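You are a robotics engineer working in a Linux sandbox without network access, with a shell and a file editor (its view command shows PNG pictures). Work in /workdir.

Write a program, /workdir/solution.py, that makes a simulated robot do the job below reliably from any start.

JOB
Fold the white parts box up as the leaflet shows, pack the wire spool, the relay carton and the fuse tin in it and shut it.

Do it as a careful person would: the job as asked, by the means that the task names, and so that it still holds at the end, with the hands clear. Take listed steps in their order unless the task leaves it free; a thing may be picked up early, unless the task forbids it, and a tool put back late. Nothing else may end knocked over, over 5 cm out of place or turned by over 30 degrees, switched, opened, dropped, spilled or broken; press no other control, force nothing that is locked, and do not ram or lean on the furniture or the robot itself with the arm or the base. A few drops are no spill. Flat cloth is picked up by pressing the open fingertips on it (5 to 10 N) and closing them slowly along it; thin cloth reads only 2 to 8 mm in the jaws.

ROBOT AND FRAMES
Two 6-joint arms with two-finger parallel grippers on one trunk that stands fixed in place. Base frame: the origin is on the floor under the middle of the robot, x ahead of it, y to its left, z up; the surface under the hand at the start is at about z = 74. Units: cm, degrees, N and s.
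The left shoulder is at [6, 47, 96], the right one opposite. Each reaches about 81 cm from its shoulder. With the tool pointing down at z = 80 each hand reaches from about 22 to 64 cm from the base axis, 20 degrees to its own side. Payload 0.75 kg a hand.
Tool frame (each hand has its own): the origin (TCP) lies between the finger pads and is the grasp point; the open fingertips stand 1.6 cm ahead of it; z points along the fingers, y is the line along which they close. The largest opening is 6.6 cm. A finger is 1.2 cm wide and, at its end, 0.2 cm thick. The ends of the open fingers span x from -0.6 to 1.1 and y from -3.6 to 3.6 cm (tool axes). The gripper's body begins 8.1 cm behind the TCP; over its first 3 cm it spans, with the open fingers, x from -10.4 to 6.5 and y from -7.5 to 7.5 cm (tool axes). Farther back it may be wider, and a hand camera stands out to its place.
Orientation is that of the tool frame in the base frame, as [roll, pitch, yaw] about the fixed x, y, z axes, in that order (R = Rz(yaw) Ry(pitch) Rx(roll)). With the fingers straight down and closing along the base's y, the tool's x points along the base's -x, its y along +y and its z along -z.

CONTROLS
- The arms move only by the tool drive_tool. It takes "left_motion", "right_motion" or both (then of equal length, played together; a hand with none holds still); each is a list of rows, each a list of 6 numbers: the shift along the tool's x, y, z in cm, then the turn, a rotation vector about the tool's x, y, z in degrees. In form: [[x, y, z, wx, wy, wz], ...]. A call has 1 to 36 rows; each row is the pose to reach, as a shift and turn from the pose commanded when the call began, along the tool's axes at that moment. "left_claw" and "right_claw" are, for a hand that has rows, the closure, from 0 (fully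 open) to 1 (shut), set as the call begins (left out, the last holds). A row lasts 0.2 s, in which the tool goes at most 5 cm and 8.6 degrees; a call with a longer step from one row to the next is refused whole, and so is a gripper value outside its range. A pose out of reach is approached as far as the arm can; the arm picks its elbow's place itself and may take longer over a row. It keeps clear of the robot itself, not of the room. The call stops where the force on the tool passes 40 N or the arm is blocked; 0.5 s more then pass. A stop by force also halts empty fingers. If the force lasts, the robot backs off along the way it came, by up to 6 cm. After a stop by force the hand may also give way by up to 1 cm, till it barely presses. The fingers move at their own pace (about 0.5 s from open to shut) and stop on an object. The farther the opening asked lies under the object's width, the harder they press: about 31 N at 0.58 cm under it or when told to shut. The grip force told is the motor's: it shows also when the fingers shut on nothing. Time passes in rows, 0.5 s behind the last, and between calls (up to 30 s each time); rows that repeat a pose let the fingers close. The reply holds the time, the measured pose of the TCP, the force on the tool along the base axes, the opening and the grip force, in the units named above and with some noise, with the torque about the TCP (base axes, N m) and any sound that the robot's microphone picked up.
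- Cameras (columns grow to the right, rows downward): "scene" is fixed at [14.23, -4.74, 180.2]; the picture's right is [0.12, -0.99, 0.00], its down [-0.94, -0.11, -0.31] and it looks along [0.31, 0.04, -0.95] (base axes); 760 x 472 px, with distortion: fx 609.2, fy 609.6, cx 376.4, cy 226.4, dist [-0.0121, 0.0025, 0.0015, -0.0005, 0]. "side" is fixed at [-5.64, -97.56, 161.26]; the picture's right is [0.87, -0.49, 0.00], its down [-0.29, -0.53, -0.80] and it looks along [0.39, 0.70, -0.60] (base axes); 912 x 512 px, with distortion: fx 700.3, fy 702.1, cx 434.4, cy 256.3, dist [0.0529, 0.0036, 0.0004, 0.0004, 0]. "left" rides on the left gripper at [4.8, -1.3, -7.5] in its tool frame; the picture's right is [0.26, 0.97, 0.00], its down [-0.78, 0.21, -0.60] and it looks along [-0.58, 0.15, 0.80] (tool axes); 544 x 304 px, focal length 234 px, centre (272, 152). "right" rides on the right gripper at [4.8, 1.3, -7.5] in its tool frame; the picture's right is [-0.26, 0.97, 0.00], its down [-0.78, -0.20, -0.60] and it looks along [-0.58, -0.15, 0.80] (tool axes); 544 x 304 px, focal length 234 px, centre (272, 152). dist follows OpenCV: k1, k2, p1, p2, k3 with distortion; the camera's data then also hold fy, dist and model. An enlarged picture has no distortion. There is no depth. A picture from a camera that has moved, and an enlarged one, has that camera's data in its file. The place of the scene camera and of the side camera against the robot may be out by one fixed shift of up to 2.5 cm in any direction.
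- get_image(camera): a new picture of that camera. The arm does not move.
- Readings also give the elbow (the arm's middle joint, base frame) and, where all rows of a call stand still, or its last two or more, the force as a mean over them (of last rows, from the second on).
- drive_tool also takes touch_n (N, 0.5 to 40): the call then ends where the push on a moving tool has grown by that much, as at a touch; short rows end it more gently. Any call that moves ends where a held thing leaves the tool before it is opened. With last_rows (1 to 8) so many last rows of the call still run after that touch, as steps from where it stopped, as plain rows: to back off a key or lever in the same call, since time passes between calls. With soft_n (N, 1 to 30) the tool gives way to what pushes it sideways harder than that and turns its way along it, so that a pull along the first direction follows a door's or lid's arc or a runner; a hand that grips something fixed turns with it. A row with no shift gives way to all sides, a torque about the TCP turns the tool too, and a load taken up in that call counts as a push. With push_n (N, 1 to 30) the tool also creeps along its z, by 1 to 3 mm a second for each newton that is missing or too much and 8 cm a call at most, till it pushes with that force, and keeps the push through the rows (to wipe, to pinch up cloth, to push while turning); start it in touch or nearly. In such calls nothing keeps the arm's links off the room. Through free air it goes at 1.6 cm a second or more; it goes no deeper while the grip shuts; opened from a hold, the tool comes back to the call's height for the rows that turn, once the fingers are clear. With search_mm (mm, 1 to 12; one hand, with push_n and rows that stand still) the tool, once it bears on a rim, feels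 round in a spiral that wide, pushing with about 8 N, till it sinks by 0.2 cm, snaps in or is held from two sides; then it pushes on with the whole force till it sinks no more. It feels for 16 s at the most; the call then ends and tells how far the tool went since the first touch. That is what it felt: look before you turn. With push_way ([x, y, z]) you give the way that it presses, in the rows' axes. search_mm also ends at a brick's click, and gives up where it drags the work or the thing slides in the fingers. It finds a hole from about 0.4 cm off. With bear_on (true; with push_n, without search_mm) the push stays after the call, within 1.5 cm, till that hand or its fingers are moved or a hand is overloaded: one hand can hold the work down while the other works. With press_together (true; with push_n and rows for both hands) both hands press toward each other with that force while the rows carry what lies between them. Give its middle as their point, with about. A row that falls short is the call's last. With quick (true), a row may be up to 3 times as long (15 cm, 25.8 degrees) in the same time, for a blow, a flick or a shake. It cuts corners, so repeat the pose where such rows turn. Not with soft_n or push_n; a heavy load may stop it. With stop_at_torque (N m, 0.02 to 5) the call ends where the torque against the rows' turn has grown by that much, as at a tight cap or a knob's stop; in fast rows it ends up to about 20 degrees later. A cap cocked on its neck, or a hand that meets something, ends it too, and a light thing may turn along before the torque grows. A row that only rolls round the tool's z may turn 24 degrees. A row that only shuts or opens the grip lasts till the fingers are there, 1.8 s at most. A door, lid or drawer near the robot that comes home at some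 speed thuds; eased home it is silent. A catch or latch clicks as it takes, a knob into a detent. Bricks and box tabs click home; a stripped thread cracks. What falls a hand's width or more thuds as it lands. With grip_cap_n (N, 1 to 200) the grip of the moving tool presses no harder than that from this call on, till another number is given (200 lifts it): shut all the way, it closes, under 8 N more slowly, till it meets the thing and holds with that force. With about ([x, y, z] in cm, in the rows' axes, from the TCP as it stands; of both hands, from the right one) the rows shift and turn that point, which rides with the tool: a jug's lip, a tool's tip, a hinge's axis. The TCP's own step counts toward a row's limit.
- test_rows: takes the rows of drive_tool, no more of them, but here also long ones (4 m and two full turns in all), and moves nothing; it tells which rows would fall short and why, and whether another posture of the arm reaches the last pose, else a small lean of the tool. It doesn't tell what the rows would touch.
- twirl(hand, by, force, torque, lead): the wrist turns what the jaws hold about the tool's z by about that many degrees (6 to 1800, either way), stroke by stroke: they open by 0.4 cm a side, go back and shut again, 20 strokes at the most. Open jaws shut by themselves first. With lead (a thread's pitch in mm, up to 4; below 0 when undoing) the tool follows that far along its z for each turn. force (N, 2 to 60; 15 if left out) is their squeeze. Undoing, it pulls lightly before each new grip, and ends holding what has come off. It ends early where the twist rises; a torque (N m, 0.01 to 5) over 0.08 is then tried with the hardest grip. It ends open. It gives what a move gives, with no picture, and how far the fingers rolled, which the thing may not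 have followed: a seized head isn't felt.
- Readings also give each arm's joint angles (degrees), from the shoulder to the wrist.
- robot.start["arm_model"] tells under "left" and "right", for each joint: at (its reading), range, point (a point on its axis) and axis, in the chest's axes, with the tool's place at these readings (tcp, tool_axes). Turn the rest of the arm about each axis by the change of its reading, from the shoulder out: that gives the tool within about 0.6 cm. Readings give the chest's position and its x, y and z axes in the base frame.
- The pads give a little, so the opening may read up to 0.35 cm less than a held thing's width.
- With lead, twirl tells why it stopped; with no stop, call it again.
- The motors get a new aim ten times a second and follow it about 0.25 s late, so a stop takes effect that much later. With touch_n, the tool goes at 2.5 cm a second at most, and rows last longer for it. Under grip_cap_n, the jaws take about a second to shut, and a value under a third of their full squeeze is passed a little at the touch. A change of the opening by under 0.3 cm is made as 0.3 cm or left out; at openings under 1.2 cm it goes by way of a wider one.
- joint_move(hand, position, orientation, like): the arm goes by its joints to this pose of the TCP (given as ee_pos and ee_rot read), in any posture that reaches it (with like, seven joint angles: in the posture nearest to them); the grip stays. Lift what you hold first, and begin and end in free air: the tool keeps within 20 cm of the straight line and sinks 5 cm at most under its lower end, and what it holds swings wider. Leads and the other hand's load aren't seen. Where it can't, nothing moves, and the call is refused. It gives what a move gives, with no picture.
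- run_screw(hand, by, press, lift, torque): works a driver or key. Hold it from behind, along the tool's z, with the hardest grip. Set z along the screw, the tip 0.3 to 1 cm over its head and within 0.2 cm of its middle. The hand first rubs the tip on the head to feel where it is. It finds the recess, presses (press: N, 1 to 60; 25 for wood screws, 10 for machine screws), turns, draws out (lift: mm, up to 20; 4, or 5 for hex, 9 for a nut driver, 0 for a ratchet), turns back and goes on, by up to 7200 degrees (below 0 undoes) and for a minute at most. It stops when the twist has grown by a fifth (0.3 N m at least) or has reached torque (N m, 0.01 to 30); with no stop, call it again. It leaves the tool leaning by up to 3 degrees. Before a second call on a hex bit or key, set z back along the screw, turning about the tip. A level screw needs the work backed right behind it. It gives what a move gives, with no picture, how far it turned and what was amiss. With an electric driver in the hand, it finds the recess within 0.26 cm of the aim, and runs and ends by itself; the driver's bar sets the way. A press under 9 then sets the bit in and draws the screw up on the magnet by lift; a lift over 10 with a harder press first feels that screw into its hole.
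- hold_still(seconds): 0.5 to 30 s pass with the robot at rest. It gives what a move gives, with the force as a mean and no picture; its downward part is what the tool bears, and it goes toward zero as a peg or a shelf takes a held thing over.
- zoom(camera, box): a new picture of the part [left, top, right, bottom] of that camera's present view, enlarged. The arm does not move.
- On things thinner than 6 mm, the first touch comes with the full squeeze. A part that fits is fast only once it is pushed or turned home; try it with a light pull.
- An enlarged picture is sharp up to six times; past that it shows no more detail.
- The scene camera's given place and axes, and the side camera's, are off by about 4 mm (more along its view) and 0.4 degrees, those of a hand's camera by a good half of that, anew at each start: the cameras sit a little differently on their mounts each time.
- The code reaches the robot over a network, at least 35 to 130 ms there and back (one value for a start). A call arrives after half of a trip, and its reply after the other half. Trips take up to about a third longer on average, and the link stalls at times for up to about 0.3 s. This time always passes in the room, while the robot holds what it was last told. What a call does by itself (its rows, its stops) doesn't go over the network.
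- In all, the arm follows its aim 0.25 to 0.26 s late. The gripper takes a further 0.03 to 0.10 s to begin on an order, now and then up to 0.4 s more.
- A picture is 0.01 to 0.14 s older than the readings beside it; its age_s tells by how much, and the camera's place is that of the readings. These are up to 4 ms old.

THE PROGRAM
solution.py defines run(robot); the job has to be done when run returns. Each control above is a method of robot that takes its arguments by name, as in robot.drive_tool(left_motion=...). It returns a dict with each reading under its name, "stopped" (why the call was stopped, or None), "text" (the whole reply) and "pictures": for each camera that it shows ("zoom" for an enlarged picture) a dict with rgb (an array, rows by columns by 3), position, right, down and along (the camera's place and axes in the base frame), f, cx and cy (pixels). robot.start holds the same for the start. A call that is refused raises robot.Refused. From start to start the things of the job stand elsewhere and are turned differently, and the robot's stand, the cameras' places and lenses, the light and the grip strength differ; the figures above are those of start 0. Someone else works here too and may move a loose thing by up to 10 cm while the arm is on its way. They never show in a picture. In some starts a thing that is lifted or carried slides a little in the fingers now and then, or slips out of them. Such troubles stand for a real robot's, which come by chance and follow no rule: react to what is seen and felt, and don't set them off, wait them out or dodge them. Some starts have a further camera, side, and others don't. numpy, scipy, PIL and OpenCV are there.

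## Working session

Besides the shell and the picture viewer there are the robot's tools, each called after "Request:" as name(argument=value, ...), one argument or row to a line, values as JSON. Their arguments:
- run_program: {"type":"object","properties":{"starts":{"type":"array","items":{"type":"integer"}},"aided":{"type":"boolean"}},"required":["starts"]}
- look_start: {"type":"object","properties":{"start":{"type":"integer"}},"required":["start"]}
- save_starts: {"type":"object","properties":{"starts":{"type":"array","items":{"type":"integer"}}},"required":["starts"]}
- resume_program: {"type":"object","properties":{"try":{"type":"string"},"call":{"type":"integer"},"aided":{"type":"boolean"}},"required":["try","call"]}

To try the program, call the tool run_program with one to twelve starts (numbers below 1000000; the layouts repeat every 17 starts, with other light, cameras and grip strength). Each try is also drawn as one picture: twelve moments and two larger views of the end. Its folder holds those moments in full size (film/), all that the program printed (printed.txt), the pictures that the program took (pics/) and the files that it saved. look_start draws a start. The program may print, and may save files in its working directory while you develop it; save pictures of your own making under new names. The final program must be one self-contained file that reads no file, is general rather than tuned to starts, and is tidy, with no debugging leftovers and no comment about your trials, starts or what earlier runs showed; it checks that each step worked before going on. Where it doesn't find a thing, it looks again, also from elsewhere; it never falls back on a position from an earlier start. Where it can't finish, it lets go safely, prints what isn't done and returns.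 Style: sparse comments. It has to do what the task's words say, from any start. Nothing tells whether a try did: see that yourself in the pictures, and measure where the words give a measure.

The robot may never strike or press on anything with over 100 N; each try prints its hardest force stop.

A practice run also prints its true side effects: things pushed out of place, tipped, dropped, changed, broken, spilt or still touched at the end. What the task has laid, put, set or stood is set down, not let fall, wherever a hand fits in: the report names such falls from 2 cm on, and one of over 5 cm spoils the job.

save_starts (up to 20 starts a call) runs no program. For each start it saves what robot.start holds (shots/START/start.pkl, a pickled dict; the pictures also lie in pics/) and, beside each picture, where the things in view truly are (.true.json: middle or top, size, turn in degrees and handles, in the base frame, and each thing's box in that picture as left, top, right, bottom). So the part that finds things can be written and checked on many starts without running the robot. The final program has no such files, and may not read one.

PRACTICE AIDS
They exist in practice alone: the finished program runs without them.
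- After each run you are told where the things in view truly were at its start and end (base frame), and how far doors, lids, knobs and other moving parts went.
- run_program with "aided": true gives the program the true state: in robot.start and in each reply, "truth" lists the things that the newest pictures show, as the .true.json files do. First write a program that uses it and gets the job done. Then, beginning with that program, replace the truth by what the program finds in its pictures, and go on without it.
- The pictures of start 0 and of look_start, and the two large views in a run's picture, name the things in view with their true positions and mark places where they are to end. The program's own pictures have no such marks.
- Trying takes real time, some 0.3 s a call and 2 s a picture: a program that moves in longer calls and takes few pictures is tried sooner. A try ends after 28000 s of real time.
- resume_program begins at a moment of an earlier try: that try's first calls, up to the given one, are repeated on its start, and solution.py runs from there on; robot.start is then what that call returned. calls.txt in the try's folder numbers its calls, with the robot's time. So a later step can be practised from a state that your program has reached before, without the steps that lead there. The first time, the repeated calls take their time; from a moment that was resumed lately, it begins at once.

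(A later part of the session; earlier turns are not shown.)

```bash
cd /workdir && cat src/c_fold.py
```

```text
# ---------------------------------------------------------------- folding

class Job:
    def __init__(self, rig):
        self.rig = rig
        self.box = np.eye(4)
        self.front, self.rear = rig.arms

    def set_box(self, M):
        lid_left = M[1, 1] > 0
        self.box = M @ np.diag([-1 if lid_left else 1, 1, 1, 1])
        self.front, self.rear = self.rig.arms[::-1] if lid_left else self.rig.arms

    def world(self, M):
        return self.box @ M @ np.diag([1, np.sign(np.linalg.det(self.box)), 1, 1])

    def go(self, arm, way, **options):
        stopped = self.rig.move({arm: way}, **options)
        if stopped:
            raise Failed(f"the {arm.name} hand was stopped: {stopped}")

    def rise(self, arm, height, opening=None):
        M = arm.goal
        if M[2, 3] < TABLE + height:
            self.go(arm, [M, shift(0, 0, TABLE + height - M[2, 3]) @ M], opening=opening)

    def come(self, arm, M, height=9.0, opening=None):
        """Brings the hand over M."""
        self.rise(arm, height)
        stopped = self.rig.travel(arm, shift(0, 0, max(TABLE + height - M[2, 3], 0)) @ M, opening)
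        if stopped:
            raise Failed(f"the {arm.name} hand was stopped: {stopped}")

    def park(self, arm):
        self.come(arm, parked(arm), 12)

    def drag(self, target):
        """Slides the flat blank to the target pose under the fingertips of both hands."""
        start = self.box
        turn = rotvec(target[:3, :3] @ start[:3, :3].T)[2]
        stages = [pose(rot(Z, turn * t) @ start[:3, :3], start[:3, 3] * (1 - t) + target[:3, 3] * t)
                  for t in ramp(0, 1, 0.1)]
        holds = {}
        for arm, spot in ((self.front, (2, -10, CARD)), (self.rear, (2, 20, CARD))):
            points = [apply(B, spot) for B in stages]
            holds[arm] = upright(arm, points, np.cross(Z, points[0] - arm.shoulder))
            self.come(arm, holds[arm], 8, opening=0)
        self.rig.move({arm: [shift(0, 0, 1) @ M, M, pressing(M, 10), pressing(M, 10)] for arm, M in holds.items()}, step=1.5)
        ways = {}
        for arm, M in holds.items():
            spot = apply(np.linalg.inv(start), arm.tip()[:3, 3])
            points = np.array([apply(B, spot) for B in stages])
            ways[arm] = [(pose(M[:3, :3], p), np.r_[4.0 * unit(d + 1e-9) - 10 * Z, 0, 0, 0])
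                         for p, d in zip(points[1:], np.diff(points, axis=0))]
        self.rig.move(ways, step=1.0)
        self.rig.move({arm: [pressing(arm.tip(), 4), arm.tip(), shift(0, 0, 5) @ arm.tip()] for arm in holds})
        self.box = target

    def wait(self, seconds):
        self.rig.call("hold_still", seconds=seconds)

    def hold(self, arm, x, y, lean=30.0, z=CARD, force=15):
        """Presses the card down with two open fingertips, the hand leaning away from the other one."""
        away = 1 if arm is self.rear else -1
        M = self.world(hand([x, y, z + 0.55 * sin(lean)], [0, -away * sin(lean), -cos(lean)], -away * X))
        if np.linalg.norm(M - arm.goal) < 6:
            self.let_go(arm, 1.5)
        else:
            self.come(arm, M, 9, JAWS)
        self.go(arm, [shift(0, 0, 1.2) @ M], opening=JAWS, step=1.5)
        self.go(arm, [M, pressing(M, force / 2), pressing(M, force)], step=1.5)

    def let_go(self, arm, height):
        M = arm.tip()
        self.go(arm, [M, M, shift(0, 0, height) @ M])

    def raise_panel(self, arm, hinge, out, width, facing, goal=None, least_lean=0):
        """Picks a flat panel's edge up and, with a goal, bends the panel over to that angle.

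        One fingertip stands on the card inside the hinge while the other takes the edge and the hand
        rolls inwards. The crease keeps part of that, so the next stroke takes the edge higher on the pad."""
        hinge, along = np.array([*hinge, 0.0]), np.cross(out, Z)
        own = np.sign(along @ (apply(np.linalg.inv(self.box), arm.shoulder) - hinge))

        def face(angle, radius=width):
            return np.array([radius * cos(angle) + 0.15 * sin(angle), 0.15 + radius * sin(angle) - 0.15 * cos(angle)])

        def fingers(middle, roll, lean):
            down = (out * sin(roll) - Z * cos(roll)) * cos(lean) - along * own * sin(lean)
            p = hinge + out * middle[0] + Z * (middle[1] + 0.55 * sin(lean))
            return self.world(hand(p, down, (out * cos(roll) + Z * sin(roll)) * facing))

        gap = min(width + 1.3, JAWS)
        span = gap - 0.45
        foot = np.array([width - span, CARD])

        outward = self.box[:3, :3] @ out

        def standing(roll, gap, force=0, push=0):
            M = fingers(foot + np.array([cos(roll), sin(roll)]) * gap / 2, roll, lean)
            load = pressing(M, force, -gap / 2 * np.sign(M[:3, 1] @ outward))[1]
            return (M, load - np.r_[push * outward, 0, 0, 0]) if force else M

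        for lean in range(least_lean, 32, 2):
            if arm.room([shift(0, 0, z) @ standing(-3, gap) for z in (9, -0.5)] + [standing(44, 6)]) > 3:
                break
        self.come(arm, standing(-2.8, gap), 9, gap)
        for level, roll, push in ((-2.8, 28, 6), (-2, 38, 3)):
            self.go(arm, [shift(0, 0, 0.6) @ standing(level, gap)] + [standing(level, gap, f) for f in (0, 10, 20, 20)], step=1.5)
            self.go(arm, [standing(r, span, 20, min(2 * (r - level), push)) for r in ramp(level, 1.5, 0.35)], opening=width - 0.35, cap=12)
            self.go(arm, [standing(r, span - r * 0.012, 20, push) for r in ramp(2, roll, 2)])
            if DEBUG: show(self, f'rolled lean {lean}', arm, [])
            self.wait(3)
            self.go(arm, [standing(roll, gap, 4)] * 2, opening=gap)
            self.go(arm, [shift(0, 0, 0.3) @ standing(r, gap) for r in ramp(roll, 0, 6)])
            if DEBUG: resee(self)
        if DEBUG: show(self, f'let go', arm)
        if goal is None:
            return
        way = []
        for a in ramp(12, goal, 6):
            pad = face(a) - [0, 1.1] if a < 90 else face(a, width - 1.1) + [0.1 * (sin(a) - 1), 0]
            M = fingers(pad - [gap / 2, 0], 0, lean)
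            push = self.box[:3, :3] @ (Z * cos(a) - out * sin(a)) * a * 0.018
            way.append((M, np.r_[push, 0, 0, 0]))
        self.go(arm, way)
        self.wait(10)
        if DEBUG: show(self, f'swept', arm)
        back = [M for M, _ in way[::-1] if M[2, 3] >= 0][:int((goal - 70) / 6)]
        self.go(arm, back + [shift(0, 0, 4) @ back[-1]])

    def fold_ear(self, arm, x, y, goal=148):
        """Takes the ear at corner (x, y) by its upper edge and turns it about its hinge."""
        hinge = np.array([8.65 * x, 7.32 * y, 3.6])

        def held(angle, facing=None):
            radial = np.array([-x * sin(angle), y * cos(angle), 0])
            return self.world(hand(hinge + radial * 3.4, -Z, np.cross(Z, radial) * (facing or way_round)))

        way_round = max((1, -1), key=lambda f: arm.room([held(a, f) for a in ramp(0, goal, 20)]))
        self.come(arm, held(0), 9, 4.0)
        self.go(arm, [shift(*self.box[:3, 0] * x * 0.5) @ held(0)])
        self.go(arm, [held(0)] * 7, opening=0, cap=15)
        if DEBUG: show(self, f'ear taken', arm)
        self.go(arm, [held(a) for a in ramp(0, goal, 6)], turn=7)
        self.wait(10)
        if DEBUG: show(self, f'ear bent', arm)
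        self.go(arm, [held(a) for a in ramp(goal, 90, 6)], turn=7)
        self.go(arm, [held(90)] * 2 + [shift(0, 0, 5) @ held(90)], opening=2.5)

    def across(self, y, z, roll, x=0.0):
        """A hand whose jaws close in the y-z plane; a positive roll points its fingers towards the lid."""
        return self.world(hand([x, y, z], [0, sin(roll), -cos(roll)], [0, -cos(roll), -sin(roll)]))

    def roll_front(self):
        """Lifts the front wall by its raised end, rolls the inner wall over and clamps the two together."""
        arm, x = self.front, -4.5

        def arc(angle):
            return np.array([-7.65, 0]) + max(9.6 - angle * 0.02, 8.9) * np.array([-cos(angle), sin(angle)])

        def rolled(angle):
            return np.array([-7.68 + 4.0 * sin(angle) - 0.15 * cos(angle), 6.1 + 4.0 * cos(angle) + 0.15 * sin(angle)])

        def inner(point, roll, gap, push=(0, 0)):
            M = self.across(*(point - np.array([cos(roll), sin(roll)]) * gap / 2), roll, x)
            force = self.box[:3, :3] @ [0, *push]
            return M, np.r_[force, np.cross(apply(self.box, [x, *point]) - M[:3, 3], force)]

        self.rise(arm, 5)
        self.go(arm, [self.across(-21.5, 5, 35, x), self.across(-21, 1.0, 35, x)], opening=0, cap=200)
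        self.go(arm, [self.across(y, 0.6, 35, x) for y in (-19.5, -17.4)] + [inner(arc(a), 35, 0) for a in ramp(10, 45, 5)], step=1.0)
        self.go(arm, [arm.goal] * 3, opening=JAWS)
        self.go(arm, [inner(arc(a), 35, JAWS, (2, 0)) for a in ramp(68, 106, 4)])
        if DEBUG: show(self, 'front up', arm, ['side'])
        self.go(arm, [inner(rolled(a), np.interp(a, (50, 110), (35, 0)), JAWS, (1, -5)) for a in ramp(50, 110, 3)])
        if DEBUG: show(self, 'front over', arm, ['side'])
        self.go(arm, [inner(rolled(a), 0, 4.3, (0, -5)) for a in (114, 118, 122, 126)], opening=4.3)
        if DEBUG: show(self, 'front 126', arm, ['side'])
        way = [self.across(np.interp(t, (0, 1), (-6.4, -7.35)), np.interp(t, (0, 1), (3.4, 1.3)), 0, x) for t in ramp(0, 1, 0.1)]
        self.go(arm, [pressing(M, 4) for M in way], opening=0, cap=12)
        if DEBUG: show(self, 'wiped', arm, ['side'])
        self.go(arm, [pressing(way[-1], 3)] * 4, opening=0, cap=200)
        if DEBUG: show(self, 'clamped', arm, ['side'])

    def press_front(self):
        """Presses the rolled edge down while the clamp eases, so that the tabs click home."""
        arm = self.rear
        M = self.world(hand([6.0, -7.15, 5.8], [-0.25, -0.45, -1], -X))
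        self.let_go(arm, 9)
        self.come(arm, M, 9, 0)
        self.go(arm, [shift(0, 0, 1) @ M, M] + [pressing(M, f) for f in (10, 20, 28, 28)], step=1.0)
        self.go(self.front, [(self.front.goal, self.front.load)] * 4, opening=1.6)
        if DEBUG: show(self, 'pressed', arm, ['side'])
        self.let_go(arm, 4)

    def slide(self, target):
        """Slides the tray to the target pose by its front wall."""
        arm = self.front
        M = self.across(-7.33, 2.5, 0, -4.5)
        self.go(arm, [M] * 6, opening=0, cap=200)
        self.go(arm, [pressing(M, 3), pressing(target @ np.linalg.inv(self.box) @ M, 3)], step=1.0, turn=2)
        self.box = target
        self.go(arm, [arm.goal] * 3 + [shift(0, 0, 6) @ arm.goal], opening=3)

    def under(self, y, z, lean=50):
        """The rear hand leaning back, with the upper corners of its fingertips at (y, z)."""
        return self.world(hand([0, y + 0.55 * cos(lean), z - 0.55 * sin(lean)], [0, -sin(lean), -cos(lean)], -X))

    def raise_back(self):
        """Gets under the raised flap and swings the lid up until the back wall stands."""
        arm = self.rear
        self.come(arm, self.under(33.5, 1.1), 8, 3)
        way = [self.under(33.5, 1.1), self.under(30.8, 1.1)]
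        for a in ramp(4, 100, 4):
            radius = np.interp(a, (4, 40, 100), (23.1, 21.5, 19))
            way.append(self.under(7.66 + radius * cos(a), radius * sin(a)))
        self.go(arm, way, step=1.5)
        self.wait(10)
        if DEBUG: show(self, 'back up', arm, ['side', 'scene'])
        self.go(arm, way[:9:-1] + [shift(*self.box[:3, 1] * 4) @ way[10]])
        if DEBUG: show(self, 'back free', arm, ['side', 'scene'])

    def fold_wing(self, x, wall, lid, goal=150):
        """Takes the wing on side x by its end and turns it about its hinge."""
        arm = self.rear

        def held(angle, wall, facing=None, back=0):
            along, normal = np.array([0, cos(wall + lid), sin(wall + lid)]), np.array([0, -sin(wall + lid), cos(wall + lid)])
            radial = x * X * cos(angle) + normal * sin(angle)
            tilt = np.interp(angle, (30, 130), (4, 25))
            fingers = -along * cos(tilt) - radial * sin(tilt)
            point = [8.21 * x, 7.66 + 5.3 * cos(wall), 0.15 + 5.3 * sin(wall)] + along * 10.9 + radial * 3.1
            return self.world(hand(point - fingers * back, fingers, np.cross(along, radial) * (facing or way_round)))

        def path(steep, facing=None):
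            return [held(0, w, facing) for w in ramp(wall, steep, 5)] + [held(a, steep, facing) for a in ramp(0, goal, 6)]

        steep, way_round = max(((w, f) for w in (55, 65, 75) for f in (1, -1)),
                               key=lambda c: arm.room([held(0, wall, c[1], 5)] + path(*c)))
        if DEBUG: log('wing', steep, way_round, arm.room(path(steep)))
        self.come(arm, held(0, wall, back=5), 20, 5)
        self.go(arm, [held(0, wall, back=5), held(0, wall)], step=1.5)
        self.go(arm, [held(0, wall)] * 7, opening=0, cap=20)
        if DEBUG: show(self, 'wing taken', arm, ['side', 'scene'])
        self.go(arm, path(steep), turn=7)
        self.wait(10)
        if DEBUG: show(self, 'wing bent', arm, ['side', 'scene'])
        self.go(arm, [held(a, steep) for a in ramp(goal, 90, 6)] + [held(90, w) for w in ramp(steep, wall, 5)], turn=7)
        self.go(arm, [held(90, wall)] * 2 + [held(90, wall, back=10)], opening=2.5)
        if DEBUG: show(self, 'wing free', arm, ['side', 'scene'])

    def fold_flap(self, wall, lid, flap, goal=112):
        """Takes the flap and lays the lid back while turning the flap up."""
        arm = self.rear

        def held(wall, lid, slope, back=0):
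            point = [7.66, 0.15] + 5.3 * ray(wall) + 14.3 * ray(wall + lid) + (3.0 + back) * ray(slope)
            return self.across(*point, slope - 90)

        slope = wall + lid + flap
        self.come(arm, held(wall, lid, slope, 5), 20, 5)
        self.go(arm, [held(wall, lid, slope, 5), held(wall, lid, slope)], step=1.5)
        self.go(arm, [arm.goal] * 7, opening=0, cap=20)
        if DEBUG: show(self, 'flap taken', arm, ['side'])
        self.go(arm, [held(wall * (1 - t), lid * (1 - t), slope + (goal - slope) * t) for t in ramp(0, 1, 0.06)])
        self.wait(10)
        if DEBUG: show(self, 'laid back', arm, ['side'])
        self.go(arm, [held(0, 0, a) for a in ramp(goal, 75, 6)])
        self.go(arm, [arm.goal] * 2 + [held(0, 0, 75, 6)], opening=4)
        if DEBUG: show(self, 'flap free', arm, ['side'])

    def crease(self, arm, hinge, out, goal, start=95):
        """Pushes an upright panel over with one fingertip and holds it there."""
        hinge = np.array([*hinge, 0.15])

        def pushing(angle, facing=None):
            normal = out * sin(angle) - Z * cos(angle)
            point = hinge + 3.4 * (out * cos(angle) + Z * sin(angle)) + 0.15 * normal
            return self.world(hand(point - out * 1.2, -Z, out * (facing or way_round))), np.r_[self.box[:3, :3] @ normal * -3, 0, 0, 0]

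        way_round = max((1, -1), key=lambda f: arm.room([pushing(a, f)[0] for a in (start, goal)]))
        self.come(arm, pushing(start)[0], 9, 5)
        self.go(arm, [pushing(start)[0]], step=1.5)
        self.go(arm, [pushing(start)[0]] * 2 + [pushing(a) for a in ramp(start, goal, 5)], opening=2.4)
        self.wait(10)
        if DEBUG: show(self, 'creased', arm, ['side'])
        way = [pushing(a)[0] for a in ramp(goal, start, 6)]
        self.go(arm, way + [shift(0, 0, 6) @ way[-1]], opening=5)

    def lift_lid(self, flap=70):
        arm = self.rear

        def held(wall):
            return self.across(*([7.66, 0.15] + 19.6 * ray(wall) + 3.0 * ray(wall + flap)), wall + flap - 90)

        self.come(arm, held(0), 9, 4)
        self.go(arm, [held(0)], step=1.5)
        self.go(arm, [arm.goal] * 7, opening=0, cap=20)
        self.go(arm, [held(a) for a in ramp(0, 45, 4)])
        self.wait(5)
        if DEBUG: show(self, 'lifted', arm, ['side'])
        self.go(arm, [held(a) for a in ramp(45, 20, 4)])
        self.go(arm, [arm.goal] * 3 + [arm.goal @ shift(0, 0, -5)], opening=4)
        if DEBUG: show(self, 'lid free', arm, ['side'])

    def on_lid(self, wall, lid, radius, clear=0.0):
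        """The rear hand's fingertips on the outside of the lid."""
        slope = wall + lid
        point = [7.66, 0.15] + 5.3 * ray(wall) + radius * ray(slope)
        point += ray(slope - 90) * (0.15 + 0.55 * abs(sin(slope - 130)) + clear)
        return self.world(hand([0, *point], [0, -sin(50), -cos(50)], -X))

    def on_flap(self, lid, flap, radius):
        """The front hand's fingertips on the outside of the flap."""
        slope = 90 + lid + flap
        point = [7.66, 5.45] + 14.3 * ray(90 + lid) + radius * ray(slope)
        point += ray(slope - 90) * (0.15 + 0.55 * abs(sin(slope - 220)))
        return self.world(hand([0, *point], [0, sin(40), -cos(40)], X))

    def shut(self):
        arm = self.rear
        self.hold(self.front, 0, -7.3, 40, 5.65, 15)
        self.come(arm, self.under(30, 1.4), 14, 3)
        way = [self.under(30, 1.4), self.under(25.8, 1.4)]
        for a in ramp(8, 70, 4):
            way.append(self.under(*([7.66, 0] + np.interp(a, (8, 45, 70), (18.2, 17.5, 14.5)) * ray(a))))
        self.go(arm, way + [self.on_lid(w, 10, r) for w, r in zip(ramp(70, 90, 4), np.linspace(9, 7, 6))], step=1.5)
        if DEBUG: show(self, 'up', arm, ['side'])
        for part in (ramp(12, 40, 4), ramp(40, 56, 3)):
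            self.go(arm, [self.on_lid(90, a, 7) for a in part])
            if DEBUG: show(self, 'closing', arm, ['side'])
        F = self.front
        self.go(F, [F.tip(), shift(*self.box[:3, :3] @ [0, -4, 2]) @ F.tip(), shift(*self.box[:3, :3] @ [0, -4, 7]) @ F.tip()], opening=3)
        if DEBUG: show(self, 'F off', F, ['side'])
        self.go(F, [self.on_flap(56, a, 3.2) for a in ramp(45, 108, 5)])
        if DEBUG: show(self, 'flap pushed', F, ['side'])
        for part in (ramp(56, 68, 1.5), ramp(68, 78, 1.5)):
            self.rig.move({arm: [self.on_lid(90, a, 7) for a in part],
                           F: [self.on_flap(a, np.interp(a, (70, 78), (108, 102)), np.interp(a, (56, 78), (3.2, 1.6))) for a in part]})
            if DEBUG: show(self, 'tucking', F, ['side'])
        self.go(F, [shift(*self.box[:3, :3] @ [0, -4, 3]) @ F.goal])
        if DEBUG: show(self, 'F off', F, ['side'])
        self.go(arm, [self.on_lid(90, a, 7) for a in ramp(78, 90, 2)] + [pressing(self.on_lid(90, 90, 7), 6)] * 3)
        if DEBUG: show(self, 'pressed', arm, ['side', 'scene'])
        self.wait(10)
        self.let_go(arm, 12)
        if DEBUG: show(self, 'let go', arm, ['side', 'scene'])


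def upright(arm, points, jaws):
    """The steepest hand that reaches all the points; its pose at the first."""
    out = unit((np.mean(points, axis=0) - arm.shoulder) * [1, 1, 0])
    for lean in range(0, 50, 3):
        fingers = out * sin(lean) - Z * cos(lean)
        if all(arm.posture(hand(p + Z * up, fingers, jaws)) is not None for p in points for up in (0, 8)):
            return hand(points[0], fingers, jaws)
    raise Failed(f"the {arm.name} hand cannot reach {np.round(points[0], 1)}")


def parked(arm):
    return hand([33, 36 * arm.side, TABLE + 24], -Z, Y)
```

```bash
cd /workdir && cat src/z_dev.py src/y_state.py | cut -c1-400; for f in dev/mk dev/at dev/o dev/x3.py dev/x7.py dev/x8.py; do echo "--- $f"; cat $f; done; ls dev runs | head -120
```

```text
# ---------------------------------------------------------------- development only
np.set_printoptions(precision=2, suppress=True, linewidth=200)
OFF={7:{'left':[-0.14,0.55-0.3,0.04,0.48,-0.7,-1.91],'right':[-0.87,-0.23+0.27,-0.07,2.24,1.38,-1.31]}}
LOG=open('out.txt','w'); TRUTH={}; TRACE=[]; PICS=[]
def log(*a): print(*a,file=LOG,flush=True)
_call=Rig.call
def _logged(self,control,**k):
    r=_call(self,control,**k); self.n=getattr(self,'n',0)+1; self.time=r.get('time_s')
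    for t in r.get('truth') or []: TRUTH[t['name'].replace('white parts box ','')]=dict(t,n=self.n)
    extra=[l for l in r['text'].split('\n') if l.strip() and not l.startswith(('left_','right_','chest ','time_s','left joints','right joints','stops so far'))]
    if extra and control in('drive_tool','hold_still'): log('  !!',self.n,extra)
    st={a.name:dict(cmd=a.command,joints=a.joints,offset=a.offset.copy(),goal=a.goal,load=a.load,aim=a.aim,way=a.way,bias=a.bias.copy(),force=a.force,moment=r.get(a.name+'_moment'),opening=a.opening,read=a.read) for a in self.arms}
    st['box']=JOB[0].box if JOB else None
    TRACE.append((control,st))
    for name,p in (r.get('pictures') or {}).items(): PICS.append(dict(n=self.n,cam=k.get('camera',name),zoom=name=='zoom',pic=p,arms=st,truth=dict(TRUTH)))
    return r
Rig.call=_logged
def dump():
    import pickle; pickle.dump(TRACE,open('trace.pkl','wb')); pickle.dump(PICS,open('log.pkl','wb'))
SHORT={'right side':'Rs','left side':'Ls','right front ear':'Rfe','left front ear':'Lfe','right back ear':'Rbe','left back ear':'Lbe','front wall':'fw','wall top':'wt','inner wall':'iw','back wall':'bw','lid':'lid','lid flap':'flap','right lid wing':'Rw','left lid wing':'Lw'}
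def true_box():
    t=TRUTH['white parts box']; return pose(rot(Z,t['yaw']),[*t['centre'][:2],TABLE])
def show(job,tag,arm=None,cams=None,only=None):
    rig=job.rig
    for c in cams if cams is not None else [arm.name if arm else 'scene']: rig.call('get_image',camera=c)
    t=TRUTH['white parts box']; s=f"{rig.n} {tag}: {t['centre'][0]},{t['centre'][1]},{t['yaw']}"+(f" tilt {t['tilt']}" if t['tilt'] else '')+' '
    s+=' '.join(f"{SHORT[k]}{'' if v['n']>rig.n-len(cams or [1]) else '?'}={v['now']:.0f}" for k,v in sorted(TRUTH.items()) if 'now' in v and abs(v['now'])>0.7 and (only is None or SHORT[k] in only))
    if arm:
        I=np.linalg.inv(job.box); M=arm.tip()
        s+=f" | {apply(I,M[:3,3]).round(1)} err {I[:3,:3]@(M-arm.goal)[:3,3]} r {(I[:3,:3]@rotvec(M[:3,:3]@arm.goal[:3,:3].T)).round(0)} F {(I[:3,:3]@arm.force).round(0)} op {arm.opening}"
    log(s)
def snap(job,cam,p,size):
    rig=job.rig; c=rig.robot.start['pictures'].get(cam) or CAMS[cam]; d=apply(job.box,p)-c['position']; z=d@c['along']
    u=c['cx']+c['f']*(d@c['right'])/z; v=c['cy']+c['f']*(d@c['down'])/z; h=c['f']*size/z/2; H,W=c['rgb'].shape[:2]; w=h*W/H
    u=np.clip(u,w,W-w); v=np.clip(v,h,H-h); rig.call('zoom',camera=cam,box=[int(b) for b in (u-w,v-h,u+w,v+h)])
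CAMS={}; JOB=[]
def begin(robot,n=7):
    for t in robot.start.get('truth') or []: TRUTH[t['name'].replace('white parts box ','')]=dict(t,n=0)
    rig=Rig(robot)
    for a in rig.arms: a.offset=np.array(OFF[n][a.name]); a.resume()
    job=Job(rig); JOB.append(job)
    if type(robot).__name__!='Mock':
        for c in ('scene','side'):
            if c not in (robot.start.get('pictures') or {}): CAMS[c]=rig.call('get_image',camera=c)['pictures'][c]
    robot.start.setdefault('pictures',{})
    job.set_box(true_box()); return job
def resee(job):
    if type(job.rig.robot).__name__!='Mock': job.set_box(true_box())
def restore(job):
    """after a resume: the arms' commanded state, as put in by dev/at"""
    if type(job.rig.robot).__name__=='Mock':
        m=job.rig.robot
        for a in job.rig.arms: m.c[a.name]=np.array(STATE[a.name]['cmd']); m.q[a.name]=a.ik(m.c[a.name]@TIP,np.array(STATE[a.name]['joints']))
        job.rig.call('get_image',camera='scene'); job.set_box(np.array(STATE['truebox']))
    for a in job.rig.arms:
        s={k:np.array(v) for k,v in STATE[a.name].items()}
        a.command,a.goal,a.load,a.aim,a.way,a.offset=s['cmd'],s['goal'],s['load'],s['aim'],s['way'],s['offset']; a.bias=s.get('bias',np.zeros(6))
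STATE={'left': {'cmd': [[-0.009474395643127577, -0.9990337114349714, -0.0429171206357822, 35.66043233381899], [-0.8973565766402998, 0.027431385016805362, -0.4404528277539644, 6.587813351891191], [0.4412044992830432, 0.034338936100709094, -0.8967493670362273, 79.35338250222301], [0.0, 0.0, 0.0, 1.0]], 'joints': [45.76963588935446, 33.044241333559, 97.19681992577692, 36.46598329353348, 34.6527669983
--- dev/mk
#!/bin/bash
# mk experiment.py [mock start]
cd /workdir; cat src/[a-c]_*.py src/y_state.py src/z_dev.py dev/$1 > solution.py; mkdir -p /tmp/mock; cd /tmp/mock; [ -n "$2" ] && python3 /workdir/dev/mock.py $2
--- dev/at
#!/usr/bin/env python3
"""at RUN N: writes src/y_state.py with the arms' state after the program's N-th call of that run; prints the call to resume from"""
import sys,pickle,glob,numpy as np
d=glob.glob(f'/workdir/runs/{int(sys.argv[1]):03d}_*')[0]; T=pickle.load(open(d+'/trace.pkl','rb')); n=int(sys.argv[2]) if len(sys.argv)>2 else len(T)
st=T[n-1][1]; S={h:{k:np.asarray(v).tolist() for k,v in st[h].items()} for h in ('left','right')}
P=[p for p in pickle.load(open(d+'/log.pkl','rb')) if p['n']<=n and 'white parts box' in p['truth']]
t=P[-1]['truth']['white parts box']; a=np.radians(t['yaw']); S['truebox']=[[np.cos(a),-np.sin(a),0,t['centre'][0]],[np.sin(a),np.cos(a),0,t['centre'][1]],[0,0,1,74],[0,0,0,1]]
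S['truebox']=np.array(S['truebox']).tolist()
open('/workdir/src/y_state.py','w').write('STATE='+repr(S)+'\n')
last=int(open(d+'/calls.txt').read().strip().split('\n')[-1].split()[0]); print(d.split('/')[-1],'call',last-len(T)+n)
--- dev/o
#!/bin/bash
# o [names to drop]: the newest out.txt
d=$(ls -d /workdir/runs/* | tail -1); s=""; for n in "$@"; do s="$s s/ $n?*=-*[0-9]*//;"; done
sed "$s" $d/out.txt | cut -c1-230; echo $d; date
--- dev/x3.py
DEBUG=True
def run(robot):
    job=begin(robot); rig=job.rig; F,L=job.front,job.rear
    try:
        for a in rig.arms: rig.place(a,parked(a))
        job.drag(pose(rot(Z,180),[34,5,TABLE])); resee(job)
        job.hold(L,1.5,6.5)
        job.raise_panel(F,(-8.65,-5),-X,5.35,1,150,4); show(job,'far')
        job.let_go(L,3)
        job.drag(pose(rot(Z,180),[40.5,4,TABLE])); resee(job)
        job.hold(L,-1.5,6.5)
        job.raise_panel(F,(8.65,-5),X,5.35,-1,150,4); show(job,'near')
        job.hold(L,0,10); resee(job)
        job.fold_ear(F,1,-1); show(job,'ear')
        job.fold_ear(F,-1,-1); show(job,'ear'); snap(job,'scene',[0,-5,2],35)
    except Failed as e: log('FAILED',e); print(e)
    finally: dump()
--- dev/x7.py
DEBUG=True
def ang(n,d): return TRUTH[n]['now'] if type(JOB[0].rig.robot).__name__!='Mock' else d
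def run(robot):
    job=begin(robot); restore(job); rig=job.rig; F,L=job.front,job.rear
    try:
        job.park(L)
        job.slide(pose(rot(Z,180),[37,-3,TABLE])); show(job,'slid',F,['scene']); resee(job)
        job.hold(F,0,-7.2,z=5.65,force=18); show(job,'held',F,['side'])
        job.fold_ear(L,-1,1); job.fold_ear(L,1,1); show(job,'ears',L,['scene']); resee(job)
        job.raise_panel(L,(0,27.26),Y,4.6,-1); resee(job)
        job.raise_back(); resee(job)
        for x in (-1,1): job.fold_wing(x,ang('back wall',52),ang('lid',0)); resee(job)
    except Failed as e: log('FAILED',e); print(e)
    finally: dump()
--- dev/x8.py
DEBUG=True
def ang(n,d): return TRUTH[n]['now'] if type(JOB[0].rig.robot).__name__!='Mock' else d
def run(robot):
    job=begin(robot); restore(job); rig=job.rig; F,L=job.front,job.rear
    try:
        show(job,'now',L,['scene','side']); resee(job)
        job.fold_flap(ang('back wall',43),ang('lid',-2),ang('lid flap',-4)); resee(job)
        for x in (-1,1): job.crease(L,(8.21*x,21.5),X*x,166,80); resee(job)
        job.lift_lid(); show(job,'now',L,['scene']); resee(job)
        job.shut(); snap(job,'side',[0,0,3],25); job.wait(30); show(job,'later',L,['side','scene']); job.wait(30); show(job,'later',L,['side'])
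    except Failed as e: log('FAILED',e); print(e)
    finally: dump()
dev:
V.py
at
cal4.pkl
e1.py
e10.py
e11.py
e12.py
e2.py
e3.py
e4.py
e5.py
e6.py
e7.py
e8.py
e9.py
flat.py
geo.py
kin.py
lib0.py
lib1.py
mk
mk.sh
mock.py
mont.py
o
reach.py
rect.py
t.py
tr.py
v1.py
v2.py
v3.py
v4.py
v5.py
v6.py
x1.py
x2.py
x3.py
x4.py
x5.py
x6.py
x7.py
x8.py

runs:
002_start7
003_start7
004_start3
004_start7
005_start7
006_start7
007_start7
008_start7
009_start7
010_start7
011_start7
012_start7
013_start7
014_start7
015_start3
015_start7
016_start7
017_start7
018_start7
019_start7
020_start7
021_start7
022_start7
023_start7
024_start7
025_start7
026_start7
027_start7
028_start7
029_start7
030_start7
031_start7
032_start7
033_start7
034_start7
035_start7
036_start7
037_start7
038_start7
039_start7
040_start7
041_start7
042_start7
043_start7
044_start7
045_start7
046_start7
047_start7
048_start7
049_start7
050_start7
```

```bash
cd /workdir && for f in dev/V.py dev/v4.py dev/v6.py dev/mont.py; do echo "--- $f"; cat $f; done
```

```text
--- dev/V.py
import pickle,glob,json,time,sys
for f in sorted(glob.glob('/workdir/src/[a-c]*_*.py')): exec(open(f).read())
sys.path.insert(0,'/workdir/dev'); from mont import mont
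np.set_printoptions(precision=2,suppress=True,linewidth=200)
def draw(v,box,angles={},k=2,radius=1.5):
    im=np.clip(v.rgb[...,::-1],0,255).astype('u1').copy(); im[v.clear<1]=(90,0,60); im=cv2.resize(im,None,fx=k,fy=k,interpolation=cv2.INTER_CUBIC)
    e=v.edges(box,angles)
    for u in v.lines(box,e)[0]:
        if np.abs(u).max()<5000: cv2.circle(im,tuple(np.round((u+0.5)*k-0.5).astype(int).tolist()),1,(0,0,255),-1)
    for u in v.match(box,e,radius)[1]: cv2.circle(im,tuple(np.round((u+0.5)*k-0.5).astype(int).tolist()),1,(0,200,0),-1)
    return im
def tbox(t): return pose(rot(Z,t['yaw']),[*t['centre'][:2],TABLE])
def yaw(B): return np.degrees(np.arctan2(-B[0,1],B[1,1]))
def xyt(B): return np.array([B[0,3],B[1,3],yaw(B)])
def dif(A,B): d=xyt(A)-xyt(B); d[2]=(d[2]+180)%360-180; return d
def shot_truth(n): return {x['name']:x for f in glob.glob(f'/workdir/shots/{n}/pics/*.true.json') for x in json.load(open(f))['things']}
--- dev/v4.py
from V import *
s0=pickle.load(open('/workdir/shots/7/start.pkl','rb')); A={h:Arm(h,s0) for h in ('left','right')}
def nominal(side):
    right=unit([0.26*side,0.97,0]); along=unit([-0.58,0.15*side,0.8]); return None
def grav(a,q):
    M,p,axes=a.chain(q); masses=[((p[1]+p[2])/2,0.9,1),((p[2]+p[3])/2,0.8,2),(p[3]+M[:3,2]*4,0.25,4),(apply(M,[-2.5,0,-13.6]),0.6,5)]
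    return np.array([sum(np.cross(c-p[j],-0.0981*m*Z)@axes[j] for c,m,k in masses if k>=j) for j in range(6)])
for run in ('004_start3','004_start7'):
    D=pickle.load(open(f'/tmp/{run}.pkl','rb')); B0=tbox(shot_truth(int(run[-1]))['white parts box'])
    mean={}
    for h in A:
        Ms=[d[2] for d in D if d[0]==h]; mean[h]=pose(Rotation.from_matrix([M[:3,:3] for M in Ms]).mean().as_matrix(),np.median([M[:3,3] for M in Ms],0))
    G=[grav(A[d[0]],d[1]) for d in D]
    for mode,flex in (('const',0),('given',0),('const',1),('given',1)):
        def cams(x):
            for (h,q,mount,C,m,f,c),g in zip(D,G):
                k=3+12*(h=='right'); yield A[h].fk(q+x[k:k+6]+flex*g*x[27:33])@nudged(mean[h] if mode=='const' else mount,x[k+6:k+12])
        def res(x):
            B=moved(B0,*x[:3]); r=[]
            for C,(h,q,mount,_,m,f,c) in zip(cams(x),D):
                d=(apply(B,m[0])-C[:3,3])@C[:3,:3]; r.append(((c+f*d[:,:2]/d[:,2:]-m[1])*m[2]).sum(1)*0.2)
            return np.r_[np.concatenate(r),x[:3]*0.01,np.r_[x[3:15]/([1,1,1,3,3,3]+[.25]*6),x[15:27]/([1,1,1,3,3,3]+[.25]*6)]*0.3,x[27:]]
        x=least_squares(res,np.zeros(33)).x; f=least_squares(res,x,loss='soft_l1',f_scale=0.15); x=f.x
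        r=f.fun[:-33]/0.2; print(run,mode,flex,'rms',r.std().round(2),'med',np.median(np.abs(r)).round(2),'box',x[:3]); print('  L',x[3:15]); print('  R',x[15:27],'flex',x[27:])
        B=moved(B0,*x[:3]); E=[np.linalg.inv(B@np.linalg.inv(B0)@d[3])@C for C,d in zip(cams(x),D)]
        print('  per view: t',np.std([e[:3,3] for e in E],0),'r',np.std([rotvec(e[:3,:3]) for e in E],0))
--- dev/v6.py
from V import *
def nominal(side): return pose(rot(Z,-15*side)@np.array([[0,-.8,-.6],[1,0,0],[0,-.6,.8]]),[4.78,-1.25*side,-9.1])
def fedges(F):
    E=[]
    for s in (1,-1):
        P=F*[1,s,1]
        for a,b in zip(P,P[1:]):
            for t in np.linspace(0.15,0.85,6): p=a+(b-a)*t; E.append([p,p+0.1*unit(b-a),p+0.05*(P.mean(0)+[0,0.3*s,-1]-p)])
    return np.array(E)
F=np.array([[1.2,4.4,-2.5],[0.8,3.35,0],[-0.3,3.35,0],[-0.5,3.35,-3]])
MT={('3','left'):[-0.01,-0.13,-0.19,0.09,-0.08,-0.02],('3','right'):[0.07,-0.06,0.05,0.01,0.03,0.03],('7','left'):[0.28,-0.03,0.63,-0.14,-0.07,0.16],('7','right'):[-0.17,-0.02,-0.52,0.12,0.13,0.17]}
V=[]
for n in range(17):
    s=pickle.load(open(f'/workdir/shots/{n}/start.pkl','rb'))
    for h,side in (('left',1),('right',-1)): V.append((View(s['pictures'][h],nominal(side)),nominal(side),MT.get((str(n),h))))
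I=np.eye(4); x=np.zeros((len(V),6)); F0=F.copy()
from scipy.sparse import lil_matrix
for radius in (20,12,6,3,2):
    E=fedges(F); M=[]
    for (v,N,_),e in zip(V,x):
        v.camera=nudged(N,e); p,f,nn=v.steps(I,E,radius); idx=[np.abs(E[:,0]-q).sum(1).argmin() for q in p]; M.append((idx,f,nn))
    def res(z):
        E=fedges(z[:12].reshape(4,3)); r=[(z[:12]-F0.ravel())*np.tile([.3,.3,5],4)]
        for (v,N,he),e,(idx,f,nn) in zip(V,z[12:].reshape(-1,6),M):
            m=v.misses((E[idx,0],f,nn),I,nudged(N,e)); c=radius/5+0.2; r+=[np.sign(m)*c*np.sqrt(np.log1p((m/c)**2)), e/[.25,.25,.45,.2,.2,.2]*0.7]
            if he: r.append((e-he)/0.1*0.7)
        return np.concatenate(r)
    z=least_squares(res,np.r_[F.ravel(),x.ravel()],max_nfev=6).x; F=z[:12].reshape(4,3); x=z[12:].reshape(-1,6)
    print(radius,F.ravel())
print(x.mean(0),x.std(0))
for (v,N,he),e,(idx,f,nn) in zip(V,x,M):
    m=v.misses((fedges(F)[idx,0],f,nn),I,nudged(N,e)); print(e,len(m),np.median(np.abs(m)).round(2),(np.abs(m)>1).sum(),he or '')
--- dev/mont.py
import cv2,numpy as np,sys,glob
def mont(ims,cols,w=None,out='/workdir/v/m.png',labels=None):
    ims=[cv2.imread(i) if isinstance(i,str) else i for i in ims]
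    w=w or ims[0].shape[1]; h=int(w*0.622)
    o=[]
    for k,i in enumerate(ims):
        s=min(w/i.shape[1],h/i.shape[0]); j=cv2.resize(i,None,fx=s,fy=s,interpolation=cv2.INTER_AREA if s<1 else cv2.INTER_CUBIC); c=np.zeros((h,w,3),np.uint8); c[:j.shape[0],:j.shape[1]]=j[:h,:w]
        if labels: cv2.putText(c,str(labels[k]),(4,16),0,0.5,(0,255,0),1)
        o.append(c)
    while len(o)%cols: o.append(o[0]*0)
    cv2.imwrite(out,np.vstack([np.hstack(o[r:r+cols]) for r in range(0,len(o),cols)]))
def gam(i,g): return (255*(i/255.)**g).astype(np.uint8)
if __name__=='__main__':
    run=glob.glob(f'/workdir/runs/{int(sys.argv[1]):03d}_*')[0]; cols=int(sys.argv[2]); w=int(sys.argv[3]); g=float(sys.argv[4])
    fs=sorted(glob.glob(run+'/pics/*.png'))
    if len(sys.argv)>5:
        sel=[]
        for a in sys.argv[5:]:
            if a.isdigit(): sel+=[f for f in fs if int(f.split('/')[-1].split('_')[0])==int(a)]
            elif '-' in a: lo,hi=map(int,a.split('-')); sel+=[f for f in fs if lo<=int(f.split('/')[-1].split('_')[0])<=hi]
            else: sel+=[f for f in fs if a in f.split('/')[-1] and not f.split('/')[-1].startswith('000')]
        fs=sel
    mont([gam(cv2.imread(f),g) for f in fs],cols,w,labels=[f.split('/')[-1][:-4] for f in fs])
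```

```bash
cd /workdir && cat dev/mock.py; cat dev/v2.py; cat runs/050_start7/out.txt | cut -c1-220; ls runs/050_start7 runs/050_start7/film
```

```text
"""kinematic stand-in for the robot: checks rows, limits, wrist flips"""
import sys,pickle,numpy as np,runpy
S=runpy.run_path('/workdir/solution.py'); globals().update({k:v for k,v in S.items() if not k.startswith('__')})
class Mock:
    class Refused(Exception): pass
    mock=True
    def __init__(s,n):
        s.start=pickle.load(open(f'/workdir/shots/{n}/start.pkl','rb')); s.a={h:Arm(h,s.start) for h in ('left','right')}
        s.q={h:a.joints.copy() for h,a in s.a.items()}; s.c={h:a.read for h,a in s.a.items()}; s.op={h:6.6 for h in s.a}; s.n=0; s.t=0; s.hist=[]
        import json,glob
        s.start['truth']=[t for f in glob.glob(f'/workdir/shots/{n}/pics/*.true.json') for t in json.load(open(f))['things']]
    def reply(s):
        s.n+=1; r=dict(text='',stopped=None,time_s=round(s.t,1),pictures={})
        for h,a in s.a.items():
            q=s.q[h]+a.sag(s.q[h])[0]; M=a.fk(q)@UNTIP
            r.update({h+'_ee_pos':M[:3,3],h+'_ee_rot':Rotation.from_matrix(M[:3,:3]).as_euler('xyz',degrees=True),h+'_joint angles':np.insert(q,2,0),h+'_ft_force':[0,0,0],h+'_moment':[0,0,0],h+'_opening':s.op[h],h+'_gripper_force':0})
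        return r
    def joint_move(s,hand,position,orientation,like):
        s.c[hand]=pose(Rotation.from_euler('xyz',orientation,degrees=True).as_matrix(),position); s.q[hand]=s.a[hand].ik(s.c[hand]@TIP,np.delete(like,2)); return s.reply()
    def drive_tool(s,**k):
        n=max(len(k.get(h+'_motion',[])) for h in s.a); C=dict(s.c); s.t+=0.2*n+0.8
        for i in range(n):
            for h,a in s.a.items():
                if h+'_motion' not in k: continue
                r=k[h+'_motion'][i]; M=C[h]@pose(Rotation.from_rotvec(r[3:],degrees=True).as_matrix(),r[:3]); q=a.ik(M@TIP,s.q[h])
                if q is None: print('MOCK reach',s.n,h,M[:3,3]); continue
                if np.abs(q-s.q[h]).max()>22 or abs(q[4])<12 or q[2]<14.5: print('MOCK fast/singular',s.n,h,q.round(0))
                s.q[h]=q; s.c[h]=M
                if h+'_claw' in k: s.op[h]=6.6*(1-k[h+'_claw'])
            s.hist.append((s.n,{h:s.q[h].copy() for h in s.a}))
        return s.reply()
    def get_image(s,**k): return s.reply()
    zoom=hold_still=get_image
def body(a,q):
    M,p,_=a.chain(q+a.sag(q)[0]); P=[]
    for z,r in ((-3,1.3),(-5.5,2.8),(-13,3),(-17,3),(-21.5,4)): P.append([*apply(M,[0,0,z]),r])
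    for y in (-6,-3,0,3,6): P.append([*apply(M,[-0.5,y,-10.2]),2.0])
    P.append([*apply(M,[5.3,-1.3*a.side,-9.6]),1.5])
    for x in (-5,-8.8): P.append([*apply(M,[x,0,-13.1]),2.6])
    for t in (0.25,0.5,0.75,1): P.append([*(p[3]+(p[2]-p[3])*t),3.5])
    return np.array(P)
if __name__=='__main__':
    m=Mock(int(sys.argv[1]))
    try: run(m)
    finally:
        w={}
        for n,q in m.hist:
            A,B=[body(m.a[h],q[h]) for h in m.a]; AB=np.vstack([A,B])
            g=(np.linalg.norm(A[:,None,:3]-B[None,:,:3],axis=2)-A[:,None,3]-B[None,:,3]).min()
            for k,v in (('hands',g-1.5),('table',(AB[:,2]-AB[:,3]-74).min()),('platform',(np.hypot(np.maximum(AB[:,0]-16,0),np.maximum(AB[:,2]-83.3,0))-AB[:,3]).min()-1.5),('leaflet',(60-AB[:,0]-AB[:,3]+0.3*(AB[:,2]-74))[np.abs(AB[:,1])<28].min(initial=9))):
                if v<(-2 if k=='table' else 0): w.setdefault(k,{}); w[k][n]=min(w[k].get(n,0),round(float(v),1))
        print('calls',m.n,'time',round(m.t),w)
from V import *
for run in ('004_start3','004_start7'):
    L=pickle.load(open(f'/workdir/runs/{run}/log.pkl','rb')); out=[]; o=[]
    B=tbox(shot_truth(int(run[-1]))['white parts box'])
    for l in L:
        if l['cam'] not in('left','right'): continue
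        a=Arm(l['cam'],l['r']); p=l['pic']; mount=np.linalg.inv(a.fk(a.joints))@camera_of(p)
        v=View(p,camera_of(p)); t0=time.time()
        b=v.search(B,{},6,8,0.8); v.camera=B@np.linalg.inv(b)@v.camera
        m=v.align(B); r=v.misses(m,B); sup=v.support(B,v.edges(B,{}))
        print(l['cam'],a.joints.round(0),a.read[:3,3].round(0),a.opening,dif(b,B),np.round(sup,2),r.std().round(2),mount[:3,3],round(time.time()-t0,1))
        out.append((l['cam'],a.joints,mount,v.camera,m,v.f,v.centre)); o.append(draw(v,B,k=1))
    pickle.dump(out,open(f'/tmp/{run}.pkl','wb'))
mont(o[:16],4,500)
3 now: 37.5,-2.8,-177.0 bw=43 fw=90 iw=99 Lbe=88 Ls=89 lid=-2 flap=-4 Rbe=88 Rw=87 Rs=91 wt=80 | [ 8.6 23.3 21.3] err [-0.19  0.15 -0.14] r [-0. -0.  0.] F [ 0. -0. -2.] op 2.5
7 flap taken: 37.5,-2.8,-177.0 bw?=43 fw=90 iw=99 Lbe=88 Lw=87 Ls=89 lid=-2 flap=-4 Rbe=88 Rw=87 Rs=91 wt=80 | [ 0.2 24.8 14.8] err [ 0.17  0.02 -0.06] r [-0.  0. -0.] F [-0.  1.  2.] op 0.2
10 laid back: 37.5,-2.8,-177.0 bw=1 fw=90 iw=99 Lbe?=88 Lw=87 Ls=89 lid=-1 flap=112 Rbe=87 Rw=87 Rs=91 wt=80 | [-0.  26.2  3. ] err [-0.04  0.04  0.09] r [0. 0. 0.] F [2. 2. 2.] op 0.2
13 flap free: 37.5,-2.9,-177.0 bw?=1 fw=90 iw=99 Lbe=88 Lw=87 Ls=89 lid=-1 flap=65 Rbe=87 Rw=87 Rs=91 wt=80 | [-0.1 29.6  8.8] err [-0.11 -0.03 -0.08] r [-0. -0.  0.] F [ 0. -0. -2.] op 4.02
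19 creased: 37.3,-2.9,-178.0 fw=90 iw=99 Lbe=88 Lw=164 Ls=89 flap=65 Rbe?=87 Rw=87 Rs=91 wt=80 | [-3.5 21.7  1. ] err [ 0.23  0.15 -0.12] r [ 0. -0.  0.] F [-1.  0.  4.] op 2.34
25 creased: 37.6,-2.9,-176.0 fw=90 iw=99 Lbe?=88 Lw=98 Ls=89 flap=65 Rbe=87 Rw=162 Rs=91 wt=80 | [ 3.6 21.6  1.1] err [-0.15  0.07 -0.  ] r [ 0.  0. -0.] F [3. 3. 3.] op 2.46
32 lifted: 37.6,-3.0,-176.0 tilt 1 bw?=2 fw=90 iw=99 Lbe=88 Lw=98 Ls=89 lid=4 flap=67 Rbe=88 Rw=97 Rs=91 wt=80 | [ 0.1 20.1 16.7] err [ 0.14 -0.11 -0.01] r [-0. -0.  0.] F [ 3.  3. -0.] op 0.2
35 lid free: 37.6,-3.0,-176.0 bw?=2 fw=90 iw=99 Lbe=88 Lw=98 Ls=89 flap=66 Rbe=87 Rw=97 Rs=91 wt=80 | [ 0.1 26.  14.8] err [ 0.05 -0.04 -0.08] r [-0. -0.  0.] F [-1.  0. -1.] op 4.02
36 now: 37.6,-3.0,-176.0 bw?=2 fw=90 iw=99 Lbe=88 Lw=98 Ls=89 flap=66 Rbe=87 Rw=97 Rs=91 wt=80 | [ 0.1 26.  14.8] err [ 0.05 -0.04 -0.08] r [-0. -0.  0.] F [-1.  0. -1.] op 4.02
42 up: 37.6,-3.0,-176.0 tilt 1 bw=90 fw=90 iw=99 Lbe=90 Lw=98 Ls?=89 lid=8 flap=65 Rbe=90 Rw=97 Rs=91 wt=80 | [-0.1  7.  12.5] err [-0.13  0.15  0.05] r [ 0.  0. -0.] F [2. 3. 1.] op 3.0
44 closing: 37.6,-3.0,-176.0 tilt 1 bw=90 fw=90 iw=99 Lbe=90 Lw=98 Ls?=89 lid=37 flap=65 Rbe=90 Rw=97 Rs=91 wt=80 | [-0.4  3.6 10.9] err [-0.38  0.3  -0.03] r [ 0. -0. -1.] F [2. 3. 3.] op 3.0
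46 closing: 37.6,-3.0,-176.0 tilt 1 bw=90 fw=90 iw=99 Lbe=90 Lw=98 Ls=89 lid=52 flap=65 Rbe=90 Rw=97 Rs?=91 wt=80 | [-0.4  2.4  9.7] err [-0.39  0.38  0.04] r [ 0. -0. -1.] F [2. 4. 3.] op 3.0
48 F off: 37.5,-2.4,-176.0 bw=90 fw=90 iw=99 Lbe=90 Lw=98 Ls=89 lid=50 flap=65 Rbe=90 Rw=97 Rs?=91 wt=80 | [  0.2 -11.9  12.3] err [-0.13  0.02 -0.04] r [ 0.  0. -0.] F [-0. -0. -2.] op 3.0
50 flap pushed: 37.6,-2.6,-176.0 bw=90 fw=90 iw=99 Lbe=90 Lw=98 Ls=89 lid=52 flap=108 Rbe=90 Rw=97 Rs?=91 wt=80 | [-0.4 -5.9 10.7] err [-0.41 -0.35  0.19] r [0. 0. 1.] F [ 1. -5.  2.] op 3.0
52 tucking: 37.6,-2.6,-176.0 bw=88 fw=90 iw=99 Lbe=90 Lw=98 Ls=89 lid=65 flap=107 Rbe=90 Rw=97 Rs?=91 wt=80 | [-0.2 -6.5  8.6] err [-0.21 -0.22  0.04] r [-0.  0.  0.] F [-1. -2.  2.] op 3.0
54 tucking: 37.7,-2.8,-176.0 bw=87 fw=90 iw=99 Lbe=89 Lw=98 Ls=89 lid=78 flap=94 Rbe=90 Rw=97 Rs?=91 wt=80 | [-0.2 -7.2  6.9] err [-0.21 -0.27  0.04] r [-0.  0.  0.] F [-1. -1.  2.] op 3.0
56 F off: 37.7,-2.7,-176.0 bw=87 fw=90 iw=99 Lbe=89 Lw=98 Ls=89 lid=78 flap=94 Rbe=90 Rw=97 Rs?=91 wt=80 | [ -0.  -10.9   9.8] err [-0.05  0.02  0.01] r [ 0. -0. -0.] F [-2.  1. -2.] op 3.0
59 pressed: 37.6,-2.7,-176.0 bw=88 fw=90 iw=99 Lbe=90 Lw=97 Ls=90 lid=95 flap=85 Rbe=90 Rw=97 Rs=91 wt=80 | [0.2 0.9 5.4] err [ 0.2  0.2 -0.6] r [1. 0. 0.] F [-1. -1.  8.] op 3.0
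63 let go: 37.6,-2.7,-176.0 bw=88 fw=90 iw=99 Lbe?=90 Lw=97 Ls=90 lid=95 flap=85 Rbe=90 Rw=97 Rs=91 wt=80 | [ 0.5  0.6 17.3] err [ 0.16 -0.18 -0.13] r [-0. -0.  0.] F [ 1.  0. -1.] op 3.0
67 later: 37.6,-2.7,-176.0 bw=88 fw=90 iw=99 Lbe?=90 Lw=97 Ls=90 lid=95 flap=85 Rbe=90 Rw=97 Rs=91 wt=80 | [ 0.3  0.6 18. ] err [-0.08 -0.26  0.58] r [-0.  1.  0.] F [-0. -1. -0.] op 3.0
69 later: 37.6,-2.7,-176.0 bw=88 fw=90 iw=99 Lbe?=90 Lw=97 Ls=90 lid=95 flap=85 Rbe=90 Rw=97 Rs=91 wt=80 | [ 0.2  0.6 18.2] err [-0.1  -0.27  0.77] r [-1.  1.  0.] F [-0. -0. -0.] op 3.0
runs/050_start7:
calls.txt
film
film.png
log.pkl
out.txt
pics
printed.txt
solution.py
trace.pkl

runs/050_start7/film:
00_554s.png
01_554s.png
02_554s.png
03_584s.png
04_621s.png
05_655s.png
06_665s.png
07_700s.png
08_700s.png
09_713s.png
10_744s.png
11_775s.png
```

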